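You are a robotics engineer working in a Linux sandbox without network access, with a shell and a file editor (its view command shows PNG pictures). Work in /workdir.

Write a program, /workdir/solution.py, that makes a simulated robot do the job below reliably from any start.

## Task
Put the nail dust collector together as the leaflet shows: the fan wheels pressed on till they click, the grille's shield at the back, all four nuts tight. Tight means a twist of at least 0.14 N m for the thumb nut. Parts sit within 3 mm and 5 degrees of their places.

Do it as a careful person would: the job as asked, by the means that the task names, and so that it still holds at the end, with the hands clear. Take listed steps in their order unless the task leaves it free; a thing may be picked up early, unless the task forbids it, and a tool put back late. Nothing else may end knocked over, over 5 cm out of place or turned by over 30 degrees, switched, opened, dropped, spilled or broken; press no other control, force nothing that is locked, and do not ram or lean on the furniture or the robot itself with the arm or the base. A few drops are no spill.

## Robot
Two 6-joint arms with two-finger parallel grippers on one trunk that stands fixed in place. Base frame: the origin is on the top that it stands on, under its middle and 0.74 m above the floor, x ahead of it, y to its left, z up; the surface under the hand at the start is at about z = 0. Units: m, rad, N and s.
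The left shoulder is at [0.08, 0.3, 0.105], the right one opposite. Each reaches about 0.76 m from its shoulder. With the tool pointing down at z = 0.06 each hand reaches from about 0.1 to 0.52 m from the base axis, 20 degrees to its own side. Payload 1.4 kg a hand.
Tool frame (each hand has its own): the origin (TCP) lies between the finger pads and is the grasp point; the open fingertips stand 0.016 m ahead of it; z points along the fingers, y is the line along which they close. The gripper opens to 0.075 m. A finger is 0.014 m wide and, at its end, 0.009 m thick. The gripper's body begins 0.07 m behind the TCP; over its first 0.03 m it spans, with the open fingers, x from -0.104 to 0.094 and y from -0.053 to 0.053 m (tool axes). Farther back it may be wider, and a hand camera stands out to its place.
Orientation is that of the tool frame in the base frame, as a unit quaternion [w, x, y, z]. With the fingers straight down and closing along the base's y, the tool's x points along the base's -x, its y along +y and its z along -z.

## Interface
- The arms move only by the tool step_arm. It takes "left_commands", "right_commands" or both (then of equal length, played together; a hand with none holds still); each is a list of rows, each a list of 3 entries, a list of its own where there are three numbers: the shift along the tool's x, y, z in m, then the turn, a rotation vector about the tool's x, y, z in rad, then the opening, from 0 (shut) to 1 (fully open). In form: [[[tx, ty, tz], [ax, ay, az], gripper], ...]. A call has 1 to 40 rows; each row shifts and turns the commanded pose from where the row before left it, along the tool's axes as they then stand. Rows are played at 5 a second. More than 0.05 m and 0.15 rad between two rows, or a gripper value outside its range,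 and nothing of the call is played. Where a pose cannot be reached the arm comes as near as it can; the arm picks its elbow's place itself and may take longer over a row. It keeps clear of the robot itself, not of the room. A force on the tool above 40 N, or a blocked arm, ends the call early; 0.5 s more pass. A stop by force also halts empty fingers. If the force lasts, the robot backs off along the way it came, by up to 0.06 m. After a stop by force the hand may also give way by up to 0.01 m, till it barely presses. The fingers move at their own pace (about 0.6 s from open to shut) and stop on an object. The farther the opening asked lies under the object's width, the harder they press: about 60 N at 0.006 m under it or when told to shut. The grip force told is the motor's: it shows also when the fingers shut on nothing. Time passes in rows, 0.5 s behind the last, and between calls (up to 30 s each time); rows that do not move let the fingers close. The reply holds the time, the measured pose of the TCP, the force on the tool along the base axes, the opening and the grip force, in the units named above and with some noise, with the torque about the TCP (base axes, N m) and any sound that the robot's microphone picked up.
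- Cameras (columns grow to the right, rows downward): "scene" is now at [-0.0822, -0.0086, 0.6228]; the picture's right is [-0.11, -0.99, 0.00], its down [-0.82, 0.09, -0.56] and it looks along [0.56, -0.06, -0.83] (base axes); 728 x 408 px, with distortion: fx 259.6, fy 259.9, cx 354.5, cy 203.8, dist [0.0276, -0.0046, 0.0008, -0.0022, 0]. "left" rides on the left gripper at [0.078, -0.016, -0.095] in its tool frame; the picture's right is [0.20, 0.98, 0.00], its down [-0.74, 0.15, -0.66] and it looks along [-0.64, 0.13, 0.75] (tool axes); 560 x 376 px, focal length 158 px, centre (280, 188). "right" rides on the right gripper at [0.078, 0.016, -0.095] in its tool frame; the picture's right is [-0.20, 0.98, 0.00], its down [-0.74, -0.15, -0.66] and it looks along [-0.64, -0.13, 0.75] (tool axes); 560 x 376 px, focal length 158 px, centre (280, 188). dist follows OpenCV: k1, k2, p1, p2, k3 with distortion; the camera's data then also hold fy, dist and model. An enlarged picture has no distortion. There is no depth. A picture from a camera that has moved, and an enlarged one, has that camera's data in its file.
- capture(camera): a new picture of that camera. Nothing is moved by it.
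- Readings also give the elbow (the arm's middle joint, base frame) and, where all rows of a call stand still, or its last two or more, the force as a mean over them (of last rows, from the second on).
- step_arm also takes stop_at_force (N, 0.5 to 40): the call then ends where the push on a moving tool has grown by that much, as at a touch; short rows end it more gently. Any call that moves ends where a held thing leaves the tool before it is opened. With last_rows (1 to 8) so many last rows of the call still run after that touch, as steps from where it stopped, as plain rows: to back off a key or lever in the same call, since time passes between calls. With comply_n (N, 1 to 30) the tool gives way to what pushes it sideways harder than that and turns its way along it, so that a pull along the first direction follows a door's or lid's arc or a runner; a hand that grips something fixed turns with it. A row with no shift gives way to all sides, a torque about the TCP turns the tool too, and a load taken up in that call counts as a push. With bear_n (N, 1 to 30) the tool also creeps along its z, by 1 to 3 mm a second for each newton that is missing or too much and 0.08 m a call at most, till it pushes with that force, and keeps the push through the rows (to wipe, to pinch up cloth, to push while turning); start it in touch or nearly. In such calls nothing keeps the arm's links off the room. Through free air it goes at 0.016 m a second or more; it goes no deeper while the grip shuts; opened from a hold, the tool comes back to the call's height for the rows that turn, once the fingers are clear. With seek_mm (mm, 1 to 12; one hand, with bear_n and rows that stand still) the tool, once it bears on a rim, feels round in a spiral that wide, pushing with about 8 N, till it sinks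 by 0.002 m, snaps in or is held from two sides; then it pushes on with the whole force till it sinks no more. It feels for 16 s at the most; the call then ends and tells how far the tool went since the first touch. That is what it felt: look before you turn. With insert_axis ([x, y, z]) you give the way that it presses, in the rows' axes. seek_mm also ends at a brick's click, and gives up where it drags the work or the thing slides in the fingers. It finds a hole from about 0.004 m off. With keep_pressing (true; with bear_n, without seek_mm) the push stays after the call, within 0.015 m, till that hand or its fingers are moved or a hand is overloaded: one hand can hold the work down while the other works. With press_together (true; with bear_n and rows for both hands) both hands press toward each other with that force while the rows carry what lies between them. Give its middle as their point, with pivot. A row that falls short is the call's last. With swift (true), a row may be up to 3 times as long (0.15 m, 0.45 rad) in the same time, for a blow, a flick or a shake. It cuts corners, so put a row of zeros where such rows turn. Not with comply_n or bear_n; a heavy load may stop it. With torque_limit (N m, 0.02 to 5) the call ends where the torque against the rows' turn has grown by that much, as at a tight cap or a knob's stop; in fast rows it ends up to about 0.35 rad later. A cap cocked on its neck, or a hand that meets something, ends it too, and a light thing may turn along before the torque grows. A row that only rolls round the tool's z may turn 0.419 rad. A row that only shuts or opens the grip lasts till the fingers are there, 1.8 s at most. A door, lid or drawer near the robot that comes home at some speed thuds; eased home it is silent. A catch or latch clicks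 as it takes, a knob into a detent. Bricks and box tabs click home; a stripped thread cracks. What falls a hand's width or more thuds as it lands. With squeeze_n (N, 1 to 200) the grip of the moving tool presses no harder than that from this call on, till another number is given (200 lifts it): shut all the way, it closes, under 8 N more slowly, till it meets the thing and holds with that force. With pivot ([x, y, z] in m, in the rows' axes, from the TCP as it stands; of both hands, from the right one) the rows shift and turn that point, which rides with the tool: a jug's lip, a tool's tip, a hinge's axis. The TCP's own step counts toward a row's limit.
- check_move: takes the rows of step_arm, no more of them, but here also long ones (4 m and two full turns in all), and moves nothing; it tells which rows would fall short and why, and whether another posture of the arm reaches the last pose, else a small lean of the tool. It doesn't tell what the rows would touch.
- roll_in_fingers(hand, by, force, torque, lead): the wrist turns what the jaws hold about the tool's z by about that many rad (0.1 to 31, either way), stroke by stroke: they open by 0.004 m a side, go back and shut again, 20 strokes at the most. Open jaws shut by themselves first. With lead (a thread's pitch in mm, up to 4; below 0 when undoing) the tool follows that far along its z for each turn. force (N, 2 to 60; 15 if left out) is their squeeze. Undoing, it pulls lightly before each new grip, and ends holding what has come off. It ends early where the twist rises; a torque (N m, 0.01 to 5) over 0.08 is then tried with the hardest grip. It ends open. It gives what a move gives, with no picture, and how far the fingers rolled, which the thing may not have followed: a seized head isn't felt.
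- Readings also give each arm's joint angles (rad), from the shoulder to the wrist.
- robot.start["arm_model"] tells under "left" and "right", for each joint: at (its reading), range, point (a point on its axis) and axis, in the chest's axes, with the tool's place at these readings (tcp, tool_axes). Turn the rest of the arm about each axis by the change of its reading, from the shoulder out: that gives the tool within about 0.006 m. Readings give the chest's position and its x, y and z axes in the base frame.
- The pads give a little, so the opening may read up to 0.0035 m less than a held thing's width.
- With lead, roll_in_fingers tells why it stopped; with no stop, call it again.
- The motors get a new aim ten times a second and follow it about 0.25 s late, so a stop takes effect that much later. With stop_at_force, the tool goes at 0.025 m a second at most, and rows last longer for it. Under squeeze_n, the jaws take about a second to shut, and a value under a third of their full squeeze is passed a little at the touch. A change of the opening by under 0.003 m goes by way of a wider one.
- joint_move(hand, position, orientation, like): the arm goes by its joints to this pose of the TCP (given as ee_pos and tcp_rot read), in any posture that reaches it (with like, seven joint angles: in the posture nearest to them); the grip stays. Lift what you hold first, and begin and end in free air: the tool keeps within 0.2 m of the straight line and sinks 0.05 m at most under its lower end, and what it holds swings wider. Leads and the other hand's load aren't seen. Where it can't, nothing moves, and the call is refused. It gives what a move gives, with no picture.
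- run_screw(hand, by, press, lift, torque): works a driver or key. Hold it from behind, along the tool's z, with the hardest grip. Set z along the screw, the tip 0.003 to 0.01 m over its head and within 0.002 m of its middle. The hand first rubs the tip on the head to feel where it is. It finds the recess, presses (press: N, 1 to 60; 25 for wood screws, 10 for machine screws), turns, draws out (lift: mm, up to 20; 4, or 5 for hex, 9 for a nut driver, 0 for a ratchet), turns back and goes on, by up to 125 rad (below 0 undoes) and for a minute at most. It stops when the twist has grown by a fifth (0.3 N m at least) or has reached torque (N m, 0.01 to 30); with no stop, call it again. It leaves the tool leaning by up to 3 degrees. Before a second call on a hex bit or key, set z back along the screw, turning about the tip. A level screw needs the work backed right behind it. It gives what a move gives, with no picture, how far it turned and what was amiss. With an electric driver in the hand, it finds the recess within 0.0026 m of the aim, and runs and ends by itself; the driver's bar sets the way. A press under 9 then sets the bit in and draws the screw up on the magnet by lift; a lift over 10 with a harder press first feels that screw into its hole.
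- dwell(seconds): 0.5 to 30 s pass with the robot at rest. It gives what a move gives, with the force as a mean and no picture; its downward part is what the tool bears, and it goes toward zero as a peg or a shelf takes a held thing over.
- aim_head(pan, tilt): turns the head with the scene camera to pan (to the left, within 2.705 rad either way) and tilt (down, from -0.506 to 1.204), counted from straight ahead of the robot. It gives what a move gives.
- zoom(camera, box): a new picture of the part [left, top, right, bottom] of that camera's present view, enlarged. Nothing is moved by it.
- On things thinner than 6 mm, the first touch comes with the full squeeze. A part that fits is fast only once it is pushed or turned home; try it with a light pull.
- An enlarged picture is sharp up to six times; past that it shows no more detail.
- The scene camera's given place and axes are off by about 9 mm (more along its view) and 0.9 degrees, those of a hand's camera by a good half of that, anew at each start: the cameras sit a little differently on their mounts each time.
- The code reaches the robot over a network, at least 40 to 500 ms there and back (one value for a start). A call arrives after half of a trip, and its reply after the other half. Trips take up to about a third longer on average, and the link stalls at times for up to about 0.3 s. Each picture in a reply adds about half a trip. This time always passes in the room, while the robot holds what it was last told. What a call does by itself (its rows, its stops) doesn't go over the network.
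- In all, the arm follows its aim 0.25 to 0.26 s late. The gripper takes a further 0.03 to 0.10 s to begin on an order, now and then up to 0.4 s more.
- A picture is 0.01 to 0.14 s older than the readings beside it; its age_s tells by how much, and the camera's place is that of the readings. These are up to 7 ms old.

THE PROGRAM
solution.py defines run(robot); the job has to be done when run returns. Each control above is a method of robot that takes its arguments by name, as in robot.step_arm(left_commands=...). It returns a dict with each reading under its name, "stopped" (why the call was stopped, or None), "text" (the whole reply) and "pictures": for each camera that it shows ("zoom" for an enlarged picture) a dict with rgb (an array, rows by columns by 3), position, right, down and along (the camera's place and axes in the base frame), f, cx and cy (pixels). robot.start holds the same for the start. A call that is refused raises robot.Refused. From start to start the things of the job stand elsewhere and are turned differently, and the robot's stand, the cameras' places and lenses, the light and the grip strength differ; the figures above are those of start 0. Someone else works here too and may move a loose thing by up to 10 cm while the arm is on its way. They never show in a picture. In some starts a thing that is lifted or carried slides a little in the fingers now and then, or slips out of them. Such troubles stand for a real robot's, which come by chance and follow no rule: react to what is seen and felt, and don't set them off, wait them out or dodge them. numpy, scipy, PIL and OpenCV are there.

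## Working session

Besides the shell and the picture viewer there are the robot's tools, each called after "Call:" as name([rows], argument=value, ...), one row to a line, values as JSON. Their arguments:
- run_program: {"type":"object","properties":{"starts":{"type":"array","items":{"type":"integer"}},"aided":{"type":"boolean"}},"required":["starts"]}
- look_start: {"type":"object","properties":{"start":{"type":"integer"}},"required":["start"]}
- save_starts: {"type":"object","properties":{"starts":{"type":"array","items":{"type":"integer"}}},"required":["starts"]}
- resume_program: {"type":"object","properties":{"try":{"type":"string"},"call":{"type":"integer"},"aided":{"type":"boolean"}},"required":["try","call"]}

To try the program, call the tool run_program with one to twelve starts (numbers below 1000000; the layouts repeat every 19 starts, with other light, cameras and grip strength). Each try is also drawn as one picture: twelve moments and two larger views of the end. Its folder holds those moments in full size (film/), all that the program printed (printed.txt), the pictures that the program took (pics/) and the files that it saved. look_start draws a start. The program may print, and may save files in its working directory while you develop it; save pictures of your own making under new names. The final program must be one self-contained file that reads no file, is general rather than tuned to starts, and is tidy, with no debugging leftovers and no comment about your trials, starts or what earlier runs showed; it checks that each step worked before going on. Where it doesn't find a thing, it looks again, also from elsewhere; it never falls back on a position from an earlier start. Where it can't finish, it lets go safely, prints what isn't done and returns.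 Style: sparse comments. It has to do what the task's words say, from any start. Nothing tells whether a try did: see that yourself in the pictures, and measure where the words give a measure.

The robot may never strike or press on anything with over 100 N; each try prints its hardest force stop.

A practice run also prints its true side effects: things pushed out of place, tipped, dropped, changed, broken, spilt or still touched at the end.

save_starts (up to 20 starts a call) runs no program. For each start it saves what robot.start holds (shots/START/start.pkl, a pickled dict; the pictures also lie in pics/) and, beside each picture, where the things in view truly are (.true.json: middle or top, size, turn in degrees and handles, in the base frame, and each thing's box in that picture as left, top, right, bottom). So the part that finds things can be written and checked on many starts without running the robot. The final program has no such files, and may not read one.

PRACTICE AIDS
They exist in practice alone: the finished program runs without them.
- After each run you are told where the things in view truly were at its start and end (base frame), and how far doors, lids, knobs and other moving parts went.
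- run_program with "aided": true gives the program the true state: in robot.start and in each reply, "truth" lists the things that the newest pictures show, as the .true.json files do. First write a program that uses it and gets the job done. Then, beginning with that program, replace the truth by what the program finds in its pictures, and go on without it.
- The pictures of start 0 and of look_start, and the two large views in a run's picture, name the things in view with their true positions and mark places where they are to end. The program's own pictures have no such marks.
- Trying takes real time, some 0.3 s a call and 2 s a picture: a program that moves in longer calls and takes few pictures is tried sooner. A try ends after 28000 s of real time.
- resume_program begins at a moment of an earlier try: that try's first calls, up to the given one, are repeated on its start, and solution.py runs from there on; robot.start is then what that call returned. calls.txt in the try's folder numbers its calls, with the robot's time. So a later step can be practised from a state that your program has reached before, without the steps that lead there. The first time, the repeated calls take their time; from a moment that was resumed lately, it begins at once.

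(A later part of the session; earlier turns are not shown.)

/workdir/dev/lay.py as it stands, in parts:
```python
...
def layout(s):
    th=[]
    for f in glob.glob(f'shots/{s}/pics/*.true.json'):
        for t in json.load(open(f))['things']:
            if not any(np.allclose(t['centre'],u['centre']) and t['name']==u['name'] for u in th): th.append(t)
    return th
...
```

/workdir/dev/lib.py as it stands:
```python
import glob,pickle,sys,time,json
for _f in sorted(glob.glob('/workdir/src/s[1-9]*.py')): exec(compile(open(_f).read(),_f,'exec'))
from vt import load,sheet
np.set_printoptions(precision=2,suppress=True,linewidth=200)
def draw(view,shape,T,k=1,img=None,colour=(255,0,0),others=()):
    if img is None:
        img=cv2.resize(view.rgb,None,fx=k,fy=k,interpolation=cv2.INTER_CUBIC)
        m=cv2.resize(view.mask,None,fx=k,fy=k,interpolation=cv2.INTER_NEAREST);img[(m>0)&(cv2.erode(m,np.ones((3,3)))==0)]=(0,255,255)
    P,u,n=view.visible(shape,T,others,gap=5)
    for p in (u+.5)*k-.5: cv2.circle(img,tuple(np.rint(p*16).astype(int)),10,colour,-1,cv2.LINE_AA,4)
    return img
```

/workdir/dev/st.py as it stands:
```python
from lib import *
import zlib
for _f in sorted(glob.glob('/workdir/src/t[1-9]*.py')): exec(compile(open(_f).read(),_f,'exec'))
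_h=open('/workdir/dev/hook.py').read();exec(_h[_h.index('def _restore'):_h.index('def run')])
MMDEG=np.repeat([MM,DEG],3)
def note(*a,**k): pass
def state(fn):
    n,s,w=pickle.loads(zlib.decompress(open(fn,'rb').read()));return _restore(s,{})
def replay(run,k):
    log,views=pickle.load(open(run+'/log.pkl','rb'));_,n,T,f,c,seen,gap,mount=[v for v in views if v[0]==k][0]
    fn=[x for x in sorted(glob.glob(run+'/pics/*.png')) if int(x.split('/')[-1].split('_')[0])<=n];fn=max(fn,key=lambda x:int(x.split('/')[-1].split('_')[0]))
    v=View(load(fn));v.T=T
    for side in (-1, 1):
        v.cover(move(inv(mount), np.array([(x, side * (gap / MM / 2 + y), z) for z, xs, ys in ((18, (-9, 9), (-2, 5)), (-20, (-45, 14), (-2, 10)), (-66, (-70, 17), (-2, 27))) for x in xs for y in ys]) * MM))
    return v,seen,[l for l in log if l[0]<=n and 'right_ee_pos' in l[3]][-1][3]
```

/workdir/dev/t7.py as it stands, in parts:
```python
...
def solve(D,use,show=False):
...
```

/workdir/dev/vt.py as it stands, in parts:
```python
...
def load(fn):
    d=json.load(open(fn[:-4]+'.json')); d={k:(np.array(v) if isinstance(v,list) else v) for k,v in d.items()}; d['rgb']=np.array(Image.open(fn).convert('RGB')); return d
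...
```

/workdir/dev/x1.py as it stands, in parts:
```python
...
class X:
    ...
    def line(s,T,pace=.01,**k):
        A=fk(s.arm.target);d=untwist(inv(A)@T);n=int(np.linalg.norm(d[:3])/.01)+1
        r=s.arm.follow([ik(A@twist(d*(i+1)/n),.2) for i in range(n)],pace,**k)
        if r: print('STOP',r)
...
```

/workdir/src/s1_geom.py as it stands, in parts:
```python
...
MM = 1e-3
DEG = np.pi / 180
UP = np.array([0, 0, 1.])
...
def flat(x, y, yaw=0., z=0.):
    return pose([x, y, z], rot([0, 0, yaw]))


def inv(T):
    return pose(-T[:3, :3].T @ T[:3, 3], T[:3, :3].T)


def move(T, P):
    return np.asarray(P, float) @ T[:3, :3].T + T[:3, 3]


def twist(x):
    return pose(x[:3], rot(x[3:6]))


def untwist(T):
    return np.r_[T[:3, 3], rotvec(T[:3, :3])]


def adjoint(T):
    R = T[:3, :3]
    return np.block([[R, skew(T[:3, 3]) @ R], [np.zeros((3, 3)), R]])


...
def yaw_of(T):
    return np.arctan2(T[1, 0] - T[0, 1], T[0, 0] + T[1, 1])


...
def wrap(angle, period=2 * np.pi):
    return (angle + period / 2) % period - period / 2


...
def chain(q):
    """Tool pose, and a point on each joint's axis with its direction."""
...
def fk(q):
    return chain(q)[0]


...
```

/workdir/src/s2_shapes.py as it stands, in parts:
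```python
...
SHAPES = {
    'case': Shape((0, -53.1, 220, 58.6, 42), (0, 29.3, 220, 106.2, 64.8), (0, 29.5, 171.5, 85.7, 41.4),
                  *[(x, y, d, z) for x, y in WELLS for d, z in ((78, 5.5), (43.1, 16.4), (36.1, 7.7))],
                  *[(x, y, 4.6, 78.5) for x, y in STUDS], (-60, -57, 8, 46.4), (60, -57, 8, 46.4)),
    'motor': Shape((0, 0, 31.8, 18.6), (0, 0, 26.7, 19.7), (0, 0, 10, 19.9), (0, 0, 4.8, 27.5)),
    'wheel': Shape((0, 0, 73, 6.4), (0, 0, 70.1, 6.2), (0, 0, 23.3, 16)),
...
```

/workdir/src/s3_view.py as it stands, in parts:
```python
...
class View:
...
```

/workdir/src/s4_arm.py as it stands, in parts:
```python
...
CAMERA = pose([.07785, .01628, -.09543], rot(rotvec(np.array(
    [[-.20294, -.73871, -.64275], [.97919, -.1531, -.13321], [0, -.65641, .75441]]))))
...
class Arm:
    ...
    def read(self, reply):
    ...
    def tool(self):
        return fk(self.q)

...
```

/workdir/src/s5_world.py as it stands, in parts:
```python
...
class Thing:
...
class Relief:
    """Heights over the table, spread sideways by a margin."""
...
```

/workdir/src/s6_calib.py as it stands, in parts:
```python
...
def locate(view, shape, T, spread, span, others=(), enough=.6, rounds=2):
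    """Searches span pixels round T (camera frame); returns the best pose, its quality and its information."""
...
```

Call:
run_program(starts=[2,0,7,9,11,14], aided=true)

```text
start 2: the program ran to its end; ended at 159 s after 99 calls; force stops 0; side effects: none; picture: runs/015_start2/film.png
truly, at the start (base frame, m): dust collector case middle [0.486, -0.269, 0.041], turned 143.0 degrees; fan motor middle [0.291, 0.009, 0.014], turned -33.0 degrees; pleated filter middle [0.548, -0.476, 0.011], turned 134.0 degrees; fan motor middle [0.264, -0.107, 0.014], turned -133.0 degrees; pleated filter middle [0.657, -0.524, 0.011], turned 145.0 degrees; fan guard middle [0.486, -0.584, 0.011], turned -54.0 degrees; top grille middle [0.317, -0.406, 0.014], turned 141.0 degrees; wrist rest middle [0.713, -0.428, 0.018], turned 135.0 degrees; fan wheel middle [0.19, -0.23, 0.008], turned -34.0 degrees; fan wheel middle [0.063, -0.103, 0.008], turned -21.0 degrees; thumb nut middle [0.348, -0.121, 0.008], turned -135.0 degrees; thumb nut middle [0.403, -0.017, 0.008], turned 113.0 degrees; thumb nut middle [0.231, -0.154, 0.008], turned -58.0 degrees; thumb nut middle [0.171, -0.094, 0.008], turned 83.0 degrees; bamboo tray middle [0.288, 0.391, 0.015], turned 45.0 degrees; dust collector leaflet middle [0.242, -0.609, 0.133], turned 132.0 degrees
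truly, at the end (base frame, m): dust collector case middle [0.486, -0.269, 0.041], turned 143.0 degrees; fan motor middle [0.291, 0.009, 0.014], turned -33.0 degrees; pleated filter middle [0.548, -0.476, 0.011], turned 134.0 degrees; fan motor middle [0.264, -0.107, 0.014], turned -133.0 degrees; pleated filter middle [0.657, -0.524, 0.011], turned 145.0 degrees; fan guard middle [0.486, -0.584, 0.011], turned -54.0 degrees; top grille middle [0.317, -0.406, 0.014], turned 141.0 degrees; wrist rest middle [0.713, -0.428, 0.018], turned 135.0 degrees; fan wheel middle [0.19, -0.23, 0.008], turned -34.0 degrees; fan wheel middle [0.063, -0.103, 0.008], turned -21.0 degrees; thumb nut middle [0.348, -0.121, 0.008], turned -135.0 degrees; thumb nut middle [0.403, -0.017, 0.008], turned 113.0 degrees; thumb nut middle [0.231, -0.154, 0.008], turned -58.0 degrees; thumb nut middle [0.171, -0.094, 0.008], turned 83.0 degrees; bamboo tray middle [0.288, 0.391, 0.015], turned 45.0 degrees; dust collector leaflet middle [0.242, -0.609, 0.133], turned 132.0 degrees

start 0: the program ran to its end; ended at 140 s after 99 calls; force stops 0; side effects: none; picture: runs/015_start0/film.png
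truly, at the start (base frame, m): dust collector case middle [0.462, -0.209, 0.041], turned 126.0 degrees; fan motor middle [0.199, 0.094, 0.014], turned -146.0 degrees; pleated filter middle [0.559, -0.426, 0.011], turned 159.0 degrees; fan motor middle [0.414, -0.035, 0.014], turned -135.0 degrees; pleated filter middle [0.664, -0.529, 0.011], turned -85.0 degrees; fan guard middle [0.527, -0.61, 0.011], turned 111.0 degrees; top grille middle [0.3, -0.36, 0.014], turned 141.0 degrees; wrist rest middle [0.699, -0.346, 0.018], turned -41.0 degrees; fan wheel middle [0.222, -0.117, 0.008], turned -24.0 degrees; fan wheel middle [0.022, -0.155, 0.008], turned -162.0 degrees; thumb nut middle [0.325, -0.113, 0.008], turned 148.0 degrees; thumb nut middle [0.347, -0.068, 0.008], turned 141.0 degrees; thumb nut middle [0.302, -0.003, 0.008], turned -36.0 degrees; thumb nut middle [0.202, -0.018, 0.008], turned -24.0 degrees; bamboo tray middle [0.252, 0.426, 0.015], turned 45.0 degrees; dust collector leaflet middle [0.198, -0.566, 0.133], turned 130.0 degrees
truly, at the end (base frame, m): dust collector case middle [0.462, -0.209, 0.041], turned 126.0 degrees; fan motor middle [0.199, 0.094, 0.014], turned -146.0 degrees; pleated filter middle [0.559, -0.426, 0.011], turned 159.0 degrees; fan motor middle [0.414, -0.035, 0.014], turned -135.0 degrees; pleated filter middle [0.664, -0.529, 0.011], turned -85.0 degrees; fan guard middle [0.527, -0.61, 0.011], turned 111.0 degrees; top grille middle [0.3, -0.36, 0.014], turned 141.0 degrees; wrist rest middle [0.699, -0.346, 0.018], turned -41.0 degrees; fan wheel middle [0.222, -0.117, 0.008], turned -24.0 degrees; fan wheel middle [0.022, -0.155, 0.008], turned -162.0 degrees; thumb nut middle [0.325, -0.113, 0.008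], turned 148.0 degrees; thumb nut middle [0.347, -0.068, 0.008], turned 141.0 degrees; thumb nut middle [0.302, -0.003, 0.008], turned -36.0 degrees; thumb nut middle [0.202, -0.018, 0.008], turned -24.0 degrees; bamboo tray middle [0.252, 0.426, 0.015], turned 45.0 degrees; dust collector leaflet middle [0.22, -0.58, 0.133], turned 130.0 degrees

start 7: the program ran to its end; ended at 154 s after 99 calls; force stops 0; side effects: none; picture: runs/015_start7/film.png
truly, at the start (base frame, m): dust collector case middle [0.457, -0.222, 0.041], turned 135.0 degrees; fan motor middle [0.353, -0.077, 0.014], turned 26.0 degrees; pleated filter middle [0.55, -0.402, 0.011], turned 95.0 degrees; fan motor middle [0.081, -0.128, 0.014], turned -100.0 degrees; pleated filter middle [0.642, -0.491, 0.011], turned -137.0 degrees; fan guard middle [0.496, -0.557, 0.011], turned 130.0 degrees; top grille middle [0.337, -0.39, 0.014], turned 138.0 degrees; wrist rest middle [0.708, -0.358, 0.018], turned 145.0 degrees; fan wheel middle [0.202, -0.255, 0.008], turned -92.0 degrees; fan wheel middle [0.232, -0.044, 0.008], turned 146.0 degrees; thumb nut middle [0.41, -0.038, 0.008], turned -77.0 degrees; thumb nut middle [0.369, -0.002, 0.008], turned -5.0 degrees; thumb nut middle [0.195, 0.03, 0.008], turned 167.0 degrees; thumb nut middle [0.298, 0.06, 0.008], turned -170.0 degrees; bamboo tray middle [0.252, 0.426, 0.015], turned 45.0 degrees; dust collector leaflet middle [0.255, -0.587, 0.133], turned 138.0 degrees
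truly, at the end (base frame, m): dust collector case middle [0.457, -0.222, 0.041], turned 135.0 degrees; fan motor middle [0.353, -0.077, 0.014], turned 26.0 degrees; pleated filter middle [0.55, -0.402, 0.011], turned 95.0 degrees; fan motor middle [0.081, -0.128, 0.014], turned -100.0 degrees; pleated filter middle [0.642, -0.491, 0.011], turned -137.0 degrees; fan guard middle [0.496, -0.557, 0.011], turned 130.0 degrees; top grille middle [0.337, -0.39, 0.014], turned 138.0 degrees; wrist rest middle [0.708, -0.358, 0.018], turned 145.0 degrees; fan wheel middle [0.202, -0.255, 0.008], turned -92.0 degrees; fan wheel middle [0.232, -0.044, 0.008], turned 146.0 degrees; thumb nut middle [0.41, -0.038, 0.008], turned -77.0 degrees; thumb nut middle [0.369, -0.002, 0.008], turned -5.0 degrees; thumb nut middle [0.195, 0.03, 0.008], turned 167.0 degrees; thumb nut middle [0.298, 0.06, 0.008], turned -170.0 degrees; dust collector leaflet middle [0.255, -0.587, 0.133], turned 138.0 degrees; bamboo tray middle [0.252, 0.426, 0.015], turned 45.0 degrees

start 9: the program ran to its end; ended at 154 s after 99 calls; force stops 0; side effects: none; picture: runs/015_start9/film.png
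truly, at the start (base frame, m): dust collector case middle [0.46, -0.202, 0.041], turned 135.0 degrees; fan motor middle [0.323, -0.098, 0.014], turned 157.0 degrees; pleated filter middle [0.563, -0.407, 0.011], turned 132.0 degrees; fan motor middle [0.212, 0.036, 0.014], turned -167.0 degrees; pleated filter middle [0.431, -0.486, 0.011], turned -36.0 degrees; fan guard middle [0.555, -0.597, 0.011], turned 112.0 degrees; top grille middle [0.305, -0.361, 0.014], turned 142.0 degrees; wrist rest middle [0.701, -0.38, 0.018], turned -25.0 degrees; fan wheel middle [0.196, -0.152, 0.008], turned 1.0 degrees; fan wheel middle [0.074, -0.113, 0.008], turned -117.0 degrees; thumb nut middle [0.42, -0.042, 0.008], turned 62.0 degrees; thumb nut middle [0.341, -0.022, 0.008], turned 27.0 degrees; thumb nut middle [0.238, -0.017, 0.008], turned -145.0 degrees; thumb nut middle [0.286, 0.021, 0.008], turned 145.0 degrees; bamboo tray middle [0.252, 0.426, 0.015], turned 45.0 degrees; dust collector leaflet middle [0.212, -0.586, 0.133], turned 136.0 degrees
truly, at the end (base frame, m): dust collector case middle [0.46, -0.202, 0.041], turned 135.0 degrees; fan motor middle [0.323, -0.098, 0.014], turned 157.0 degrees; pleated filter middle [0.563, -0.407, 0.011], turned 132.0 degrees; fan motor middle [0.212, 0.036, 0.014], turned -167.0 degrees; pleated filter middle [0.431, -0.486, 0.011], turned -36.0 degrees; fan guard middle [0.555, -0.597, 0.011], turned 112.0 degrees; top grille middle [0.305, -0.361, 0.014], turned 142.0 degrees; wrist rest middle [0.701, -0.38, 0.018], turned -25.0 degrees; fan wheel middle [0.196, -0.152, 0.008], turned 1.0 degrees; fan wheel middle [0.074, -0.113, 0.008], turned -117.0 degrees; thumb nut middle [0.42, -0.042, 0.008], turned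 62.0 degrees; thumb nut middle [0.341, -0.022, 0.008], turned 27.0 degrees; thumb nut middle [0.238, -0.017, 0.008], turned -145.0 degrees; thumb nut middle [0.286, 0.021, 0.008], turned 145.0 degrees; bamboo tray middle [0.252, 0.426, 0.015], turned 45.0 degrees; jade polish bottle middle [0.765, -0.621, 0.038], turned 149.0 degrees

start 11: the program ran to its end; ended at 185 s after 99 calls; force stops 0; side effects: none; picture: runs/015_start11/film.png
truly, at the start (base frame, m): dust collector case middle [0.548, -0.313, 0.041], turned -130.0 degrees; fan motor middle [0.24, -0.114, 0.014], turned -11.0 degrees; fan motor middle [0.408, -0.161, 0.014], turned 57.0 degrees; pleated filter middle [0.735, -0.559, 0.011], turned 126.0 degrees; fan guard middle [0.58, -0.663, 0.011], turned -115.0 degrees; top grille middle [0.388, -0.443, 0.014], turned 139.0 degrees; wrist rest middle [0.767, -0.435, 0.018], turned -60.0 degrees; fan wheel middle [0.296, -0.275, 0.008], turned -73.0 degrees; fan wheel middle [0.151, -0.194, 0.008], turned -176.0 degrees; thumb nut middle [0.438, -0.11, 0.008], turned -127.0 degrees; thumb nut middle [0.33, -0.134, 0.008], turned -79.0 degrees; thumb nut middle [0.374, -0.063, 0.008], turned 146.0 degrees; thumb nut middle [0.335, -0.017, 0.008], turned 72.0 degrees; bamboo tray middle [0.323, 0.356, 0.015], turned 45.0 degrees; dust collector leaflet middle [0.223, -0.578, 0.133], turned 126.0 degrees
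truly, at the end (base frame, m): dust collector case middle [0.548, -0.313, 0.041], turned -130.0 degrees; fan motor middle [0.24, -0.114, 0.014], turned -11.0 degrees; pleated filter middle [0.621, -0.459, 0.011], turned 145.0 degrees; fan motor middle [0.408, -0.161, 0.014], turned 57.0 degrees; pleated filter middle [0.735, -0.559, 0.011], turned 126.0 degrees; fan guard middle [0.58, -0.663, 0.011], turned -115.0 degrees; top grille middle [0.388, -0.443, 0.014], turned 139.0 degrees; wrist rest middle [0.767, -0.435, 0.018], turned -60.0 degrees; fan wheel middle [0.296, -0.275, 0.008], turned -73.0 degrees; fan wheel middle [0.151, -0.194, 0.008], turned -176.0 degrees; thumb nut middle [0.438, -0.11, 0.008], turned -127.0 degrees; thumb nut middle [0.33, -0.134, 0.008], turned -79.0 degrees; thumb nut middle [0.374, -0.063, 0.008], turned 146.0 degrees; thumb nut middle [0.335, -0.017, 0.008], turned 72.0 degrees; bamboo tray middle [0.323, 0.356, 0.015], turned 45.0 degrees; jade polish bottle middle [0.836, -0.692, 0.038], turned 149.0 degrees

start 14: the program ran to its end; ended at 152 s after 99 calls; force stops 0; side effects: none; picture: runs/015_start14/film.png
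truly, at the start (base frame, m): dust collector case middle [0.469, -0.226, 0.041], turned 133.0 degrees; fan motor middle [0.206, -0.113, 0.014], turned 93.0 degrees; pleated filter middle [0.554, -0.407, 0.011], turned 163.0 degrees; fan motor middle [0.274, -0.181, 0.014], turned -69.0 degrees; pleated filter middle [0.659, -0.499, 0.011], turned -52.0 degrees; fan guard middle [0.532, -0.581, 0.011], turned 120.0 degrees; top grille middle [0.337, -0.4, 0.014], turned 129.0 degrees; wrist rest middle [0.691, -0.36, 0.018], turned 120.0 degrees; fan wheel middle [0.154, -0.18, 0.008], turned 146.0 degrees; fan wheel middle [0.255, 0.022, 0.008], turned 43.0 degrees; thumb nut middle [0.33, -0.114, 0.008], turned 41.0 degrees; thumb nut middle [0.381, -0.099, 0.008], turned -66.0 degrees; thumb nut middle [0.324, -0.05, 0.008], turned -58.0 degrees; thumb nut middle [0.232, 0.133, 0.008], turned -48.0 degrees; bamboo tray middle [0.252, 0.426, 0.015], turned 45.0 degrees; dust collector leaflet middle [0.231, -0.583, 0.133], turned 139.0 degrees
truly, at the end (base frame, m): dust collector case middle [0.469, -0.226, 0.041], turned 133.0 degrees; fan motor middle [0.206, -0.113, 0.014], turned 93.0 degrees; pleated filter middle [0.554, -0.407, 0.011], turned 163.0 degrees; fan motor middle [0.274, -0.181, 0.014], turned -69.0 degrees; pleated filter middle [0.659, -0.499, 0.011], turned -52.0 degrees; fan guard middle [0.532, -0.581, 0.011], turned 120.0 degrees; top grille middle [0.337, -0.4, 0.014], turned 129.0 degrees; wrist rest middle [0.691, -0.36, 0.018], turned 120.0 degrees; fan wheel middle [0.154, -0.18, 0.008], turned 146.0 degrees; fan wheel middle [0.255, 0.022, 0.008], turned 43.0 degrees; thumb nut middle [0.33, -0.114, 0.008], turned 41.0 degrees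; thumb nut middle [0.381, -0.099, 0.008], turned -66.0 degrees; thumb nut middle [0.324, -0.05, 0.008], turned -58.0 degrees; thumb nut middle [0.232, 0.133, 0.008], turned -48.0 degrees; bamboo tray middle [0.252, 0.426, 0.015], turned 45.0 degrees; dust collector leaflet middle [0.231, -0.583, 0.133], turned 139.0 degrees
```

```bash
cd /workdir; cat > dev/t8.py <<'EOF'
from st import *
from lay import layout
from multiprocessing import Pool
def mkview(rgb,f,c,mask):
    v=View(dict(rgb=rgb,f=f,cx=c[0]+.5,cy=c[1]+.5,right=[1,0,0],down=[0,1,0],along=[0,0,1],position=[0,0,0]));v.mask=mask;return v
def truth(th,kind,T):
    t=min([t for t in th if t['name'].endswith(kind)],key=lambda t:np.linalg.norm(np.array(t['centre'][:2])-T[:2,3]));G=flat(*t['centre'][:2],t['yaw']*DEG)
    if SHAPES[kind].round:G=flat(*t['centre'][:2],yaw_of(T))
    elif abs(wrap(yaw_of(G)-yaw_of(T)))>2:G=G@flat(0,0,np.pi)
    return (kind,*t['centre']),G
def job(s):
    cv2.setNumThreads(1)
    out=pickle.loads(zlib.decompress(open(f'runs/015_start{s}/sights.z','rb').read()));th=layout(s);D=[];qs=[]
    X=[];
    for kind,T,rd,way,rgb,f,c,mask in out:
        key,G=truth(th,kind,T);v=mkview(rgb,f,c,mask);cam=fk(rd)@CAMERA
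        # mean tool-frame error so far as guess
        E=twist(np.median(X,0)) if X else np.eye(4)
        best=(None,0,None)
        for sp,rounds in(([.006,.006,.006,.02,.02,.03],2),([.015,.015,.015,.05,.05,.06],3)):
            if SHAPES[kind].round: sp[5]=.001
            T0=inv(fk(rd)@E@CAMERA)@G
            r=locate(v,SHAPES[kind],T0,sp,min(.13*v.f,50),enough=.62,rounds=rounds)
            best=max(best,r,key=lambda r:r[1])
            if best[1]>.62:break
        seen,q,H=best;qs.append(round(q*100))
        if q>.55:
            if kind=='case':X.append(untwist(inv(fk(rd))@G@inv(seen)@inv(CAMERA)))
            D.append((key,G,rd,way,seen,np.linalg.inv(H+np.eye(6))))
    print(s,qs,'\n  ',np.median(X,0)/MMDEG,np.std(X,0)/MMDEG,flush=True)
    return D
if __name__=='__main__':
    S=[2,0,7,9,11,14]
    pickle.dump(dict(zip(S,Pool(2).map(job,S))),open('dev/D15.pkl','wb'))
EOF
time python3 dev/t8.py
```

```text
0 [70, 76, 77, 71, 76, 66, 71, 71, 66, 68, 78, 73, 73, 79, 72, 71, 69, 70, 70, 73, 66, 68, 81, 83, 71, 72, 83, 77, 90] 
   [ 0.3   5.81 -2.71  0.06 -1.12  3.26] [1.51 2.2  1.47 1.13 0.71 0.7 ]
7 [74, 78, 81, 83, 82, 74, 80, 79, 75, 82, 76, 81, 80, 76, 66, 76, 71, 70, 72, 65, 73, 76, 79, 82, 76, 76, 86, 88, 87] 
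   [-1.08 -4.83  4.12 -2.25  0.62 -1.43] [1.67 1.98 2.39 0.92 1.55 0.16]
2 [64, 76, 66, 73, 72, 68, 77, 70, 69, 77, 69, 74, 78, 72, 77, 68, 65, 67, 67, 62, 65, 70, 61, 63, 62, 61, 62, 63, 66, 67] 
   [ 6.57  1.75 13.85  1.09  4.61  3.7 ] [2.91 4.45 2.6  4.1  2.04 2.49]
11 [64, 77, 69, 65, 83, 68, 78, 72, 67, 73, 81, 69, 67, 63, 66, 65, 76, 64, 74, 66, 75, 71, 69, 67, 68, 69, 68, 81, 84, 80] 
   [-8.85  0.76  6.4  -0.02 -0.27  2.2 ] [1.91 1.55 1.32 0.56 0.32 0.33]
14 [71, 79, 83, 81, 83, 70, 74, 80, 73, 80, 81, 79, 78, 77, 68, 79, 79, 72, 76, 76, 75, 73, 72, 70, 79, 82, 62, 63, 69, 83] 
   [ 6.9   5.57 -0.28  1.34  2.29  3.87] [2.24 2.71 1.19 2.03 1.09 1.12]
9 [63, 75, 79, 77, 78, 68, 76, 70, 68, 70, 72, 73, 76, 72, 63, 63, 63, 64, 65, 70, 76, 62, 59, 63, 57, 56, 54, 59, 76, 80] 
   [ 7.57  6.38 -4.34  0.65 -2.03  0.14] [2.38 2.61 2.59 1.45 1.26 0.87]
real	0m56.705s
user	1m46.287s
sys	0m0.391s
```

View /workdir/runs/015_start0/film.png

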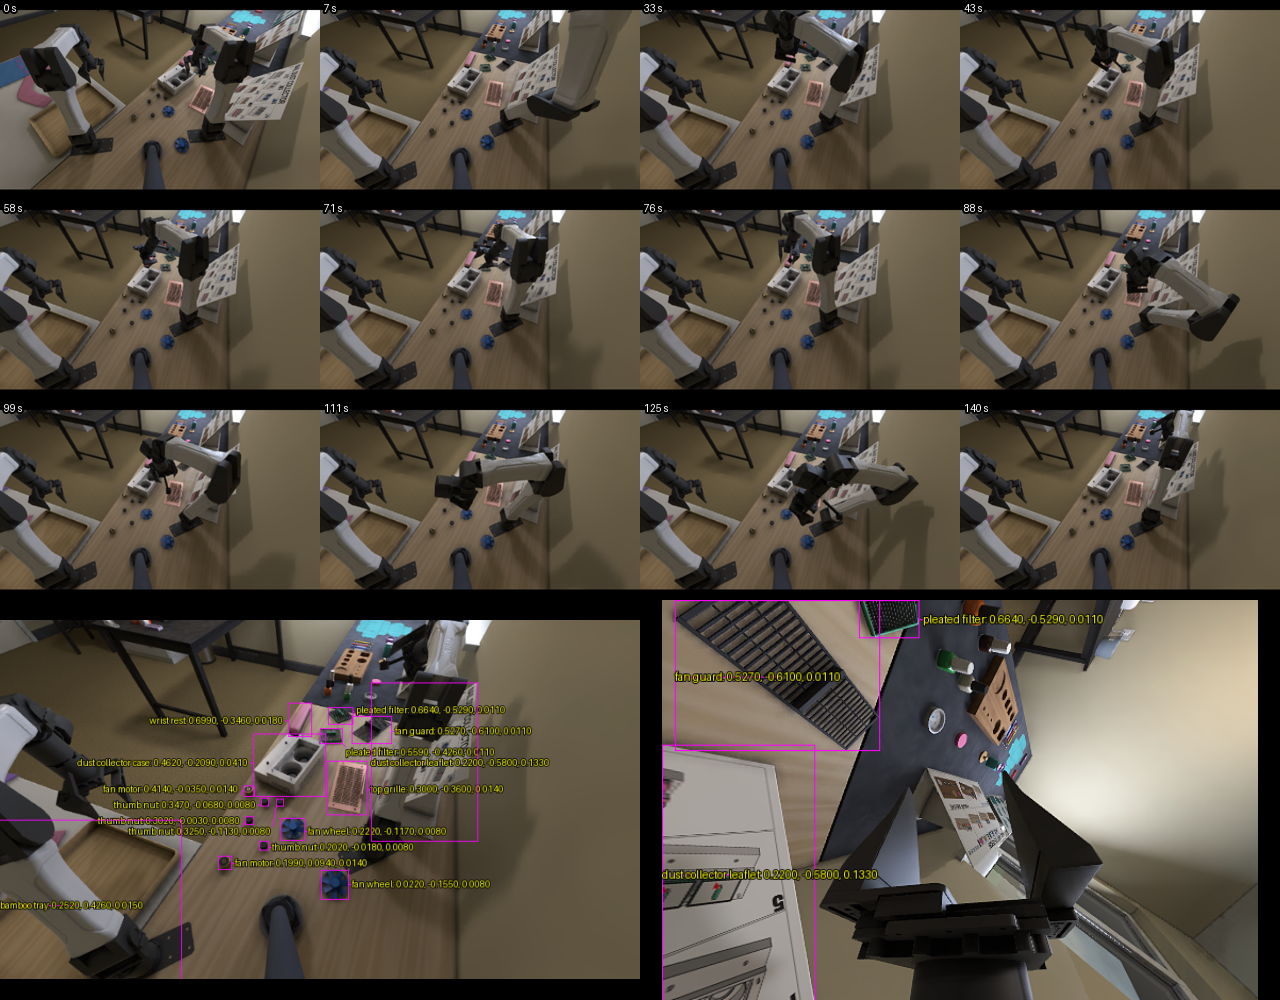

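```bash
cd /workdir; cat > dev/t9.py <<'EOF'
from t7 import *
from multiprocessing import Pool
DD=pickle.load(open('dev/D15.pkl','rb'))
def f(s):
    import io,contextlib
    b=io.StringIO()
    with contextlib.redirect_stdout(b):
        D=DD[s];print('start',s,len(D))
        solve(D,['off','mount','flex'],1)
        for u in sys.argv[2:]:solve(D,['off','mount','flex']+u.split(','),u[-1]!='_')
    return b.getvalue()
if __name__=='__main__':
    for o in Pool(2).map(f,eval(sys.argv[1])):print(o)
EOF
time OMP_NUM_THREADS=1 python3 dev/t9.py [2,14] piv1 base back gain trans cart
```

```text
start 2 30
['off', 'mount', 'flex'] 1492 [2.   3.11 1.33 0.61 1.29 0.25]
   off [ 0.21  5.67 -6.3   6.86  0.12  3.13]
   mount [ -1.04 -11.22   6.32   0.98  -0.15   0.16]
   flex [ 0.   -0.31  0.19  0.94  0.81  1.06]
   tcp error rms [6.11 3.16 7.01 3.46 3.98 3.38]
['off', 'mount', 'flex', 'piv1'] 1721 [2.23 3.67 2.23 0.62 0.88 0.21]
   off [ 0.16  6.42 -6.37  6.68  0.1   2.92]
   mount [ -0.9  -10.85   4.43   0.85  -0.15   0.34]
   flex [-0.   -0.19  0.04  0.92  0.22  1.4 ]
   piv1 [0.37]
   tcp error rms [2.93 1.81 4.51 3.73 4.22 3.33]
['off', 'mount', 'flex', 'base'] 490 [0.78 0.68 0.94 0.39 0.49 0.25]
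   off [ 0.58  0.49 -2.94  6.76 -0.54  3.53]
   mount [ 0.29 -5.38  0.56  0.72 -0.28 -0.07]
   flex [-0.    0.03  0.35  0.3   0.7   1.41]
   base [22.24 -6.06 -5.36]
   tcp error rms [4.75 9.99 6.83 3.84 4.17 3.51]
['off', 'mount', 'flex', 'back'] 1430 [1.56 2.85 1.58 0.64 1.34 0.25]
   off [ 0.14  5.66 -7.31  7.26  0.23  3.1 ]
   mount [ -1.   -11.75   6.85   0.93  -0.01   0.27]
   flex [ 0.   -0.31  0.38  0.43  1.17  1.13]
   back [-0.24 -0.09  0.05 -0.07 -0.2  -0.07]
   tcp error rms [6.34 3.38 7.6  3.52 4.07 3.43]
['off', 'mount', 'flex', 'gain'] 1206 [1.41 1.3  1.11 0.63 1.15 0.68]
   off [ 0.05  3.57 -5.58  5.43  0.08  3.39]
   mount [-1.19 -7.21  2.34  0.34  0.06  0.37]
   flex [ 0.    0.07  0.07  1.47 -1.86 -4.22]
   gain [-0.05 -0.04  0.02  0.04 -0.03  0.01]
   tcp error rms [3.7  6.52 6.37 3.75 4.57 4.23]
['off', 'mount', 'flex', 'trans'] 478 [0.85 0.67 0.81 0.32 0.49 0.23]
   off [ 0.47  0.49  0.47  4.66 -0.57  3.53]
   mount [ 0.11 -2.98 -1.63  0.73 -0.3  -0.05]
   flex [0.   0.04 0.04 0.54 0.64 1.22]
   trans [22.95 -6.94 -2.37  0.54  0.55 -2.37  0.04  0.55 -0.79  2.69  0.55  7.26 -1.97  0.55 -3.13  2.76 -0.83 -3.13]
   tcp error rms [ 4.8  10.48  9.01  3.79  4.14  3.57]
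['off', 'mount', 'flex', 'cart'] 1428 [1.81 1.45 1.77 0.77 1.8  0.3 ]
   off [-0.16  9.99 -9.5  11.84 -0.39  4.48]
   mount [  0.74 -16.1   13.63   1.64  -0.64  -0.09]
   flex [ 0.   -0.64 -0.2   1.9   5.24 -0.12]
   cart [-0.69 -4.27  2.06]
   tcp error rms [ 9.59  4.98 14.57  3.16  4.02  3.15]

start 14 30
['off', 'mount', 'flex'] 1008 [1.31 1.95 1.16 0.67 0.32 0.15]
   off [-0.    2.71 -3.12  3.25  0.77  3.3 ]
   mount [ 2.89 -3.52 -4.49  0.77  0.29  0.2 ]
   flex [ 0.   -0.12  0.09  0.86  0.02 -0.8 ]
   tcp error rms [3.62 2.07 2.56 2.09 2.   3.39]
['off', 'mount', 'flex', 'piv1'] 971 [1.22 1.67 1.09 0.47 0.27 0.16]
   off [ 0.01  2.59 -3.03  3.3   0.86  3.26]
   mount [ 3.35 -3.94 -5.01  0.68  0.3   0.26]
   flex [-0.   -0.07  0.05  0.84 -0.09 -0.6 ]
   piv1 [0.31]
   tcp error rms [2.99 1.72 1.99 2.18 2.11 3.37]
['off', 'mount', 'flex', 'base'] 348 [0.81 0.53 0.47 0.29 0.33 0.15]
   off [ 0.74 -0.5  -0.81  3.37  0.79  3.69]
   mount [ 3.2   0.   -9.33  0.68  0.28  0.18]
   flex [ 0.    0.08  0.11  0.27  0.05 -0.25]
   base [13.38 -4.35 -4.85]
   tcp error rms [3.42 7.29 5.87 2.18 2.02 3.16]
['off', 'mount', 'flex', 'back'] 652 [0.7  0.98 0.71 0.53 0.29 0.11]
   off [-0.11  2.13 -5.1   3.52  0.87  3.32]
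   mount [ 2.91 -3.63 -4.68  0.83  0.32  0.22]
   flex [-0.   -0.09  0.6   0.27  0.32 -2.6 ]
   back [-0.17 -0.07 -0.05 -0.01 -0.07 -0.11]
   tcp error rms [5.09 3.37 2.69 2.15 2.04 3.52]
['off', 'mount', 'flex', 'gain'] 569 [0.87 0.76 0.9  0.52 0.19 0.24]
   off [ 0.2   2.49 -3.88  2.35  0.87  3.78]
   mount [ 2.92 -0.92 -7.81  0.73  0.31  0.23]
   flex [ 0.   -0.11  0.51  0.4   0.72 -4.22]
   gain [-0.02  0.01  0.01  0.02  0.    0.  ]
   tcp error rms [4.67 4.68 4.15 2.17 2.12 3.94]
['off', 'mount', 'flex', 'trans'] 344 [1.01 0.56 0.59 0.28 0.29 0.15]
   off [ 0.58 -0.19  0.12  2.29  0.74  3.67]
   mount [ 3.39 -3.36 -5.26  0.69  0.26  0.15]
   flex [ 0.    0.06  0.05  0.67  0.05 -0.56]
   trans [14.02 -3.24 -0.02 -2.67  0.22 -0.02 -0.49  0.22  0.8  -0.24  0.22  3.44  5.72  0.22 -0.62 -6.05 -0.63 -0.62]
   tcp error rms [3.15 7.6  2.5  2.16 1.99 3.28]
['off', 'mount', 'flex', 'cart'] 677 [1.24 0.71 1.35 0.88 0.33 0.17]
   off [-0.35  3.56 -5.45  5.48  0.21  4.44]
   mount [ 2.15 -1.96 -1.98  1.61  0.09  0.43]
   flex [-0.   -0.18  0.34  0.57  2.25 -3.07]
   cart [-0.62 -2.73  1.64]
   tcp error rms [7.4  3.81 3.61 1.93 1.77 3.07]

real	2m5.870s
user	4m5.207s
sys	0m0.202s
```

```bash
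cd /workdir; cat > dev/t10.py <<'EOF'
from st import *
from multiprocessing import Pool
DD=pickle.load(open('dev/D15.pkl','rb'))
def grav(q):
    T,P,A=chain(q);ms=[(1.2,(P[1]+P[2])/2,2),(1.0,(P[2]+P[3])/2,3),(.4,P[4],4),(.9,move(T,[-.03,0,-.09]),6)]
    return np.array([sum(m*np.cross(A[j],c-P[j])@(-9.8*UP) for m,c,k in ms if j<k) for j in range(6)])
# joint-level basis terms: name -> (function giving 6 x n matrix, sigma)
BAS=dict(off=(lambda rd,way,g:np.eye(6),3*DEG),
 flex=(lambda rd,way,g:np.diag(g),np.array([.003,.003,.003,.03,.03,.03])),
 back=(lambda rd,way,g:np.diag(np.tanh(way/.002)),.3*DEG),
 sg=(lambda rd,way,g:np.diag(np.tanh(g/.05)),.3*DEG),
 gain=(lambda rd,way,g:np.diag(rd-[0,.5,1.4,1,1.57,0]),.03),
 sin=(lambda rd,way,g:np.c_[np.diag(np.sin(2*rd)),np.diag(np.cos(2*rd))],1*DEG))
def solve(D,use,tilt=False):
    keys=sorted({d[0] for d in D});B=[np.hstack([BAS[u][0](d[2],d[3],grav(d[2])) for u in use]) for d in D];n=B[0].shape[1]
    sig=np.concatenate([np.broadcast_to(BAS[u][1],BAS[u][0](D[0][2],D[0][3],D[0][3]).shape[1]) for u in use]+[[4*MM]*3+[.7*DEG]*3,[.03]*3+[1*DEG if tilt else 1e-6]*3]+[[.4*MM,.4*MM,.3*DEG]]*len(keys))
    x=np.zeros(len(sig))
    for it in range(8):
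        H=np.diag(sig**-2.);b=x*sig**-2.;o=[];cost=0
        for (key,T0,rd,way,seen,cov),Bi in zip(D,B):
            k=n+12+3*keys.index(key);S=inv(twist(x[n+6:n+12]))@T0@flat(*x[k:k+3]);tool,P,A=chain(rd+Bi@x[:n]);pred=inv(tool@CAMERA@twist(x[n:n+6]))@S
            J=np.zeros((6,len(x)));J[:,:n]=-adjoint(inv(S))@np.c_[np.cross(P,A),A].T@Bi;J[:,n:n+6]=-adjoint(inv(pred));J[:,n+6:n+12]=-adjoint(inv(S));J[[0,1,5],k+np.arange(3)]=1
            m=untwist(inv(seen)@pred);W=np.linalg.inv(cov+np.diag(np.repeat([.4*MM,.12*DEG],3)**2));c=m@W@m;W=W/(1+c/20*(it>2));cost+=20*np.log(1+c/20)
            H+=J.T@W@J;b+=J.T@W@m;o.append(m/MMDEG)
        x-=np.linalg.solve(H,b)
    p={};i=0
    for u in use:w=BAS[u][0](D[0][2],D[0][3],D[0][3]).shape[1];p[u]=x[i:i+w];i+=w
    p['mount']=x[n:n+6];p['base']=x[n+6:n+12]
    return round(cost+(x/sig)@(x/sig)),np.array(o),p
if __name__=='__main__':
  q0=np.array([.009,.445,1.307,1.414,1.562,.01])
  for s,D in DD.items():
    print(s,{u:solve(D,['off','flex']+u.split())[0] for u in('','back','sg','gain','sin','back sg','back gain','back sin')},'tilt',solve(D,['off','flex','back'],1)[0])
  for s,D in DD.items():
    c,o,p=solve(D,['off','flex','back']);print(s,c,np.median(np.abs(o),0))
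    for u in p:print('    ',u,p[u]/(MMDEG if u in('mount','base') else DEG))
    print('     tcp shift at q0',(fk(q0+p['off']+p['flex']*grav(q0))-fk(q0))[:3,3]/MM, (fk(q0+p['off'])-fk(q0))[:3,3]/MM)
EOF
time OMP_NUM_THREADS=1 python3 dev/t10.py
```

```text
2 {'': 639, 'back': 570, 'sg': 636, 'gain': 636, 'sin': 612, 'back sg': 566, 'back gain': 561, 'back sin': 530} tilt 557
0 {'': 372, 'back': 272, 'sg': 363, 'gain': 338, 'sin': 323, 'back sg': 255, 'back gain': 258, 'back sin': 241} tilt 261
7 {'': 318, 'back': 235, 'sg': 307, 'gain': 273, 'sin': 266, 'back sg': 227, 'back gain': 209, 'back sin': 202} tilt 192
9 {'': 493, 'back': 418, 'sg': 462, 'gain': 475, 'sin': 445, 'back sg': 392, 'back gain': 407, 'back sin': 377} tilt 369
11 {'': 498, 'back': 416, 'sg': 491, 'gain': 494, 'sin': 473, 'back sg': 411, 'back gain': 409, 'back sin': 395} tilt 385
14 {'': 592, 'back': 487, 'sg': 544, 'gain': 577, 'sin': 549, 'back sg': 445, 'back gain': 476, 'back sin': 454} tilt 376
2 570 [0.35 0.49 0.92 0.37 0.49 0.2 ]
     off [ 0.4   0.37 -1.85  6.68 -0.51  3.43]
     flex [0.   0.05 0.18 0.18 0.45 1.05]
     back [-0.17 -0.01 -0.01  0.01 -0.03 -0.06]
     mount [ 0.38 -4.62 -0.37  0.6  -0.22  0.  ]
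     base [22.78 -5.4  -5.93  0.   -0.    0.  ]
     tcp shift at q0 [-23.11   6.09   7.11] [-20.43   6.14  11.34]
0 272 [0.35 0.41 0.75 0.13 0.27 0.14]
     off [ 0.36 -0.68 -0.01 -1.76  0.59  3.32]
     flex [ 0.    0.1   0.04 -0.02  0.07 -0.45]
     back [-0.17 -0.05  0.01 -0.01 -0.08 -0.01]
     mount [ 3.35  1.17 -2.82 -0.    0.17  0.09]
     base [-6.23 -2.34 -1.64 -0.   -0.    0.  ]
     tcp shift at q0 [ 6.71  3.07 -2.29] [7.27 3.08 2.46]
7 235 [0.28 0.38 0.55 0.25 0.21 0.08]
     off [-0.64 -0.38 -1.92  1.08 -2.7  -2.28]
     flex [ 0.    0.08  0.23 -0.04  0.12  0.46]
     back [-0.15 -0.04 -0.01  0.01 -0.05 -0.08]
     mount [-4.31  0.53  3.26 -0.19  0.13  0.34]
     base [ 1.2  -2.34 -6.03 -0.   -0.   -0.  ]
     tcp shift at q0 [-0.74  2.34  3.22] [ 2.81  2.33 10.04]
9 418 [0.39 0.39 0.49 0.3  0.19 0.1 ]
     off [ 0.56  0.23 -0.82 -1.79  1.27  0.79]
     flex [ 0.    0.05 -0.07  0.21  0.48 -0.26]
     back [-0.15 -0.   -0.01 -0.   -0.04 -0.06]
     mount [ 2.92 -3.75 -8.25 -0.11  0.23 -0.05]
     base [-11.68  -0.16  -1.94  -0.    -0.    -0.  ]
     tcp shift at q0 [12.26  0.42 -0.85] [10.77  0.4   0.27]
11 416 [0.25 0.5  0.74 0.29 0.24 0.1 ]
     off [-0.13 -0.76  0.05 -0.52 -0.2   2.29]
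     flex [ 0.    0.07  0.01 -0.02 -0.   -0.12]
     back [-0.13 -0.05  0.02  0.01 -0.04  0.01]
     mount [ 2.18  3.89  9.23 -0.07 -0.1  -0.05]
     base [-1.06 -1.22 -3.87 -0.   -0.   -0.  ]
     tcp shift at q0 [1.85 1.56 0.59] [1.81 1.56 3.6 ]
14 487 [0.6  0.36 0.49 0.25 0.28 0.11]
     off [ 0.61 -0.39 -0.67  3.3   0.81  3.54]
     flex [ 0.    0.07  0.09  0.32  0.08 -1.14]
     back [-0.17 -0.07 -0.04  0.01 -0.03 -0.06]
     mount [ 3.37  0.76 -9.97  0.63  0.33  0.22]
     base [13.03 -3.75 -5.48 -0.   -0.    0.  ]
     tcp shift at q0 [-12.26   3.7    3.43] [-11.2    3.72   7.51]
real	0m25.628s
user	0m25.489s
sys	0m0.052s
```

```bash
cd /workdir; cat > dev/t11.py <<'EOF'
from t10 import *
for s,D in DD.items():
    c,o,p=solve(D,['off','flex','back'],1);print(s,c,np.median(np.abs(o),0),p['base']/MMDEG,p['flex']/DEG)
    for k in('case','grille','wheel','guard'):
        m=[d[0][0]==k for d in D];print('     ',k,o[m].mean(0),o[m].std(0))
# upper arm against the leaflet
log,_=pickle.load(open('runs/015_start0/log.pkl','rb'));L=flat(.198,-.566,130*DEG);R=Relief([Thing('leaflet',L)]).map;pts=np.argwhere(R>0);X=np.c_[Relief.LOW+pts*Relief.CELL,R[tuple(pts.T)]]
for n,name,k,r in log:
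    if name=='step_arm':
        q=np.delete(r['right_joint angles'],2);P=chain(q)[1];line=np.linspace(P[1],P[2],20);d=np.linalg.norm(line[:,None]-X[::7],axis=2).min()
        if d<.07:print(n,round(r['clock']),q,round(d*1000))
EOF
time OMP_NUM_THREADS=1 python3 dev/t11.py
```

```text
2 557 [0.35 0.53 0.84 0.3  0.49 0.18] [22.   -5.17 -4.52  0.25 -0.23  0.15] [0.   0.05 0.18 0.23 0.74 0.79]
      case [-0.24 -0.21 -0.47 -0.18  0.2  -0.07] [1.04 0.77 0.93 0.22 0.48 0.21]
      grille [-1.11 -0.16  1.17 -0.42  1.1   0.09] [3.35 0.53 2.48 0.7  1.39 0.4 ]
      wheel [-0.41 -0.01  0.7  -1.22 -1.49 -1.92] [1.44 1.68 2.08 1.48 0.56 2.65]
      guard [ 0.44 -4.04  9.36 -3.96  1.27  0.98] [0.21 3.81 7.26 1.35 2.34 0.96]
0 261 [0.39 0.41 0.6  0.14 0.24 0.12] [-5.81 -2.63 -2.81 -0.24 -0.13 -0.01] [0.   0.1  0.05 0.04 0.1  0.  ]
      case [ 0.05  0.06 -0.2  -0.05 -0.04  0.01] [0.43 0.36 0.41 0.13 0.21 0.12]
      grille [ 0.21 -0.02  0.01 -0.18  0.09 -0.01] [0.77 0.8  1.52 0.37 0.34 0.11]
      wheel [ 0.18 -0.18  1.34  0.05  0.65  0.45] [0.29 0.83 2.17 0.31 0.58 0.97]
      guard [ 0.   -0.22  1.47  0.27  0.65  0.1 ] [0.6  1.77 1.15 0.41 1.14 0.14]
7 192 [0.24 0.37 0.48 0.22 0.21 0.1 ] [ 2.15 -2.55 -7.33 -0.25 -0.31 -0.07] [ 0.    0.09  0.17 -0.02  0.28  0.76]
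      case [-0.01 -0.11 -0.37 -0.13  0.11 -0.01] [0.43 0.45 0.39 0.13 0.18 0.1 ]
      grille [-0.05  0.21  0.3  -0.2   0.27  0.04] [0.24 0.77 0.58 1.25 0.25 0.13]
      wheel [-0.07 -0.39  1.01 -0.4  -0.24  0.49] [0.33 0.27 0.58 0.22 0.18 0.67]
      guard [ 0.1  -0.01  0.72 -0.11  0.17 -0.07] [0.06 0.1  0.13 0.58 0.12 0.12]
9 369 [0.41 0.34 0.52 0.31 0.19 0.1 ] [-10.85  -1.06  -2.96  -0.48  -0.29  -0.01] [ 0.    0.06  0.03  0.31  0.6  -0.18]
      case [ 0.12 -0.05 -0.3  -0.1  -0.07  0.03] [0.43 0.46 0.52 0.21 0.14 0.13]
      grille [-2.81 -0.32  0.69  0.88  0.76 -0.06] [7.92 1.36 0.89 1.26 1.46 0.3 ]
      wheel [ 0.14  0.24  0.17  0.29 -1.55 -0.33] [0.68 1.24 2.64 2.17 0.76 2.76]
      guard [-0.35 -0.38  0.39 -0.3   0.2  -0.08] [0.23 0.67 0.2  0.04 0.25 0.01]
11 385 [0.4  0.47 0.64 0.25 0.25 0.1 ] [-0.72 -1.6  -4.59 -0.29 -0.92 -0.02] [0.   0.05 0.07 0.15 0.55 0.69]
      case [-0.03 -0.25 -0.06 -0.1   0.01 -0.02] [0.53 0.97 1.17 0.35 0.26 0.17]
      grille [-0.17  0.16  1.24  0.25 -0.71  0.07] [0.41 0.57 3.29 0.08 2.05 0.21]
      wheel [ 0.08 -0.13  0.72 -0.3  -0.2   0.09] [0.39 0.91 1.21 0.51 0.23 0.66]
      guard [ 0.27 -0.41  2.83 -0.89  0.41 -0.18] [0.51 0.9  2.01 0.85 0.82 0.09]
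14 376 [0.44 0.37 0.48 0.14 0.16 0.07] [13.24 -3.14 -4.42 -0.07 -1.45  0.11] [ 0.    0.05 -0.02  0.6   0.98 -0.48]
      case [ 0.03 -0.05 -0.32 -0.06  0.02  0.  ] [0.35 0.4  0.42 0.1  0.11 0.06]
      grille [ 0.1   0.32  0.62 -1.3  -0.05 -0.04] [1.07 0.91 1.17 1.48 0.49 0.19]
      wheel [ 0.27 -0.29  0.74 -0.5  -0.54 -1.49] [1.1  1.23 1.81 0.42 0.31 2.24]
      guard [-1.49 -0.15  1.42 -0.32  0.22  0.12] [1.46 0.29 1.07 0.38 0.21 0.15]
73 103 [ 0.81 -0.88  2.26  1.31  2.33 -0.55] 65
74 104 [ 0.81 -0.88  2.26  1.31  2.33 -0.55] 65
76 107 [ 0.93 -0.64  2.26  1.39  1.33 -0.27] 60
77 108 [ 0.93 -0.67  2.24  1.35  1.3  -0.24] 58
88 125 [ 1.09 -0.74  2.08  1.34  1.42  0.22] 34
89 126 [ 1.06 -0.71  2.11  1.38  1.39  0.25] 40
97 139 [-0.75  0.69  0.61  1.04  1.17  0.79] 59
98 140 [-0.77  0.66  0.69  0.98  1.18  0.78] 59
real	0m3.076s
user	0m3.006s
sys	0m0.068s
```

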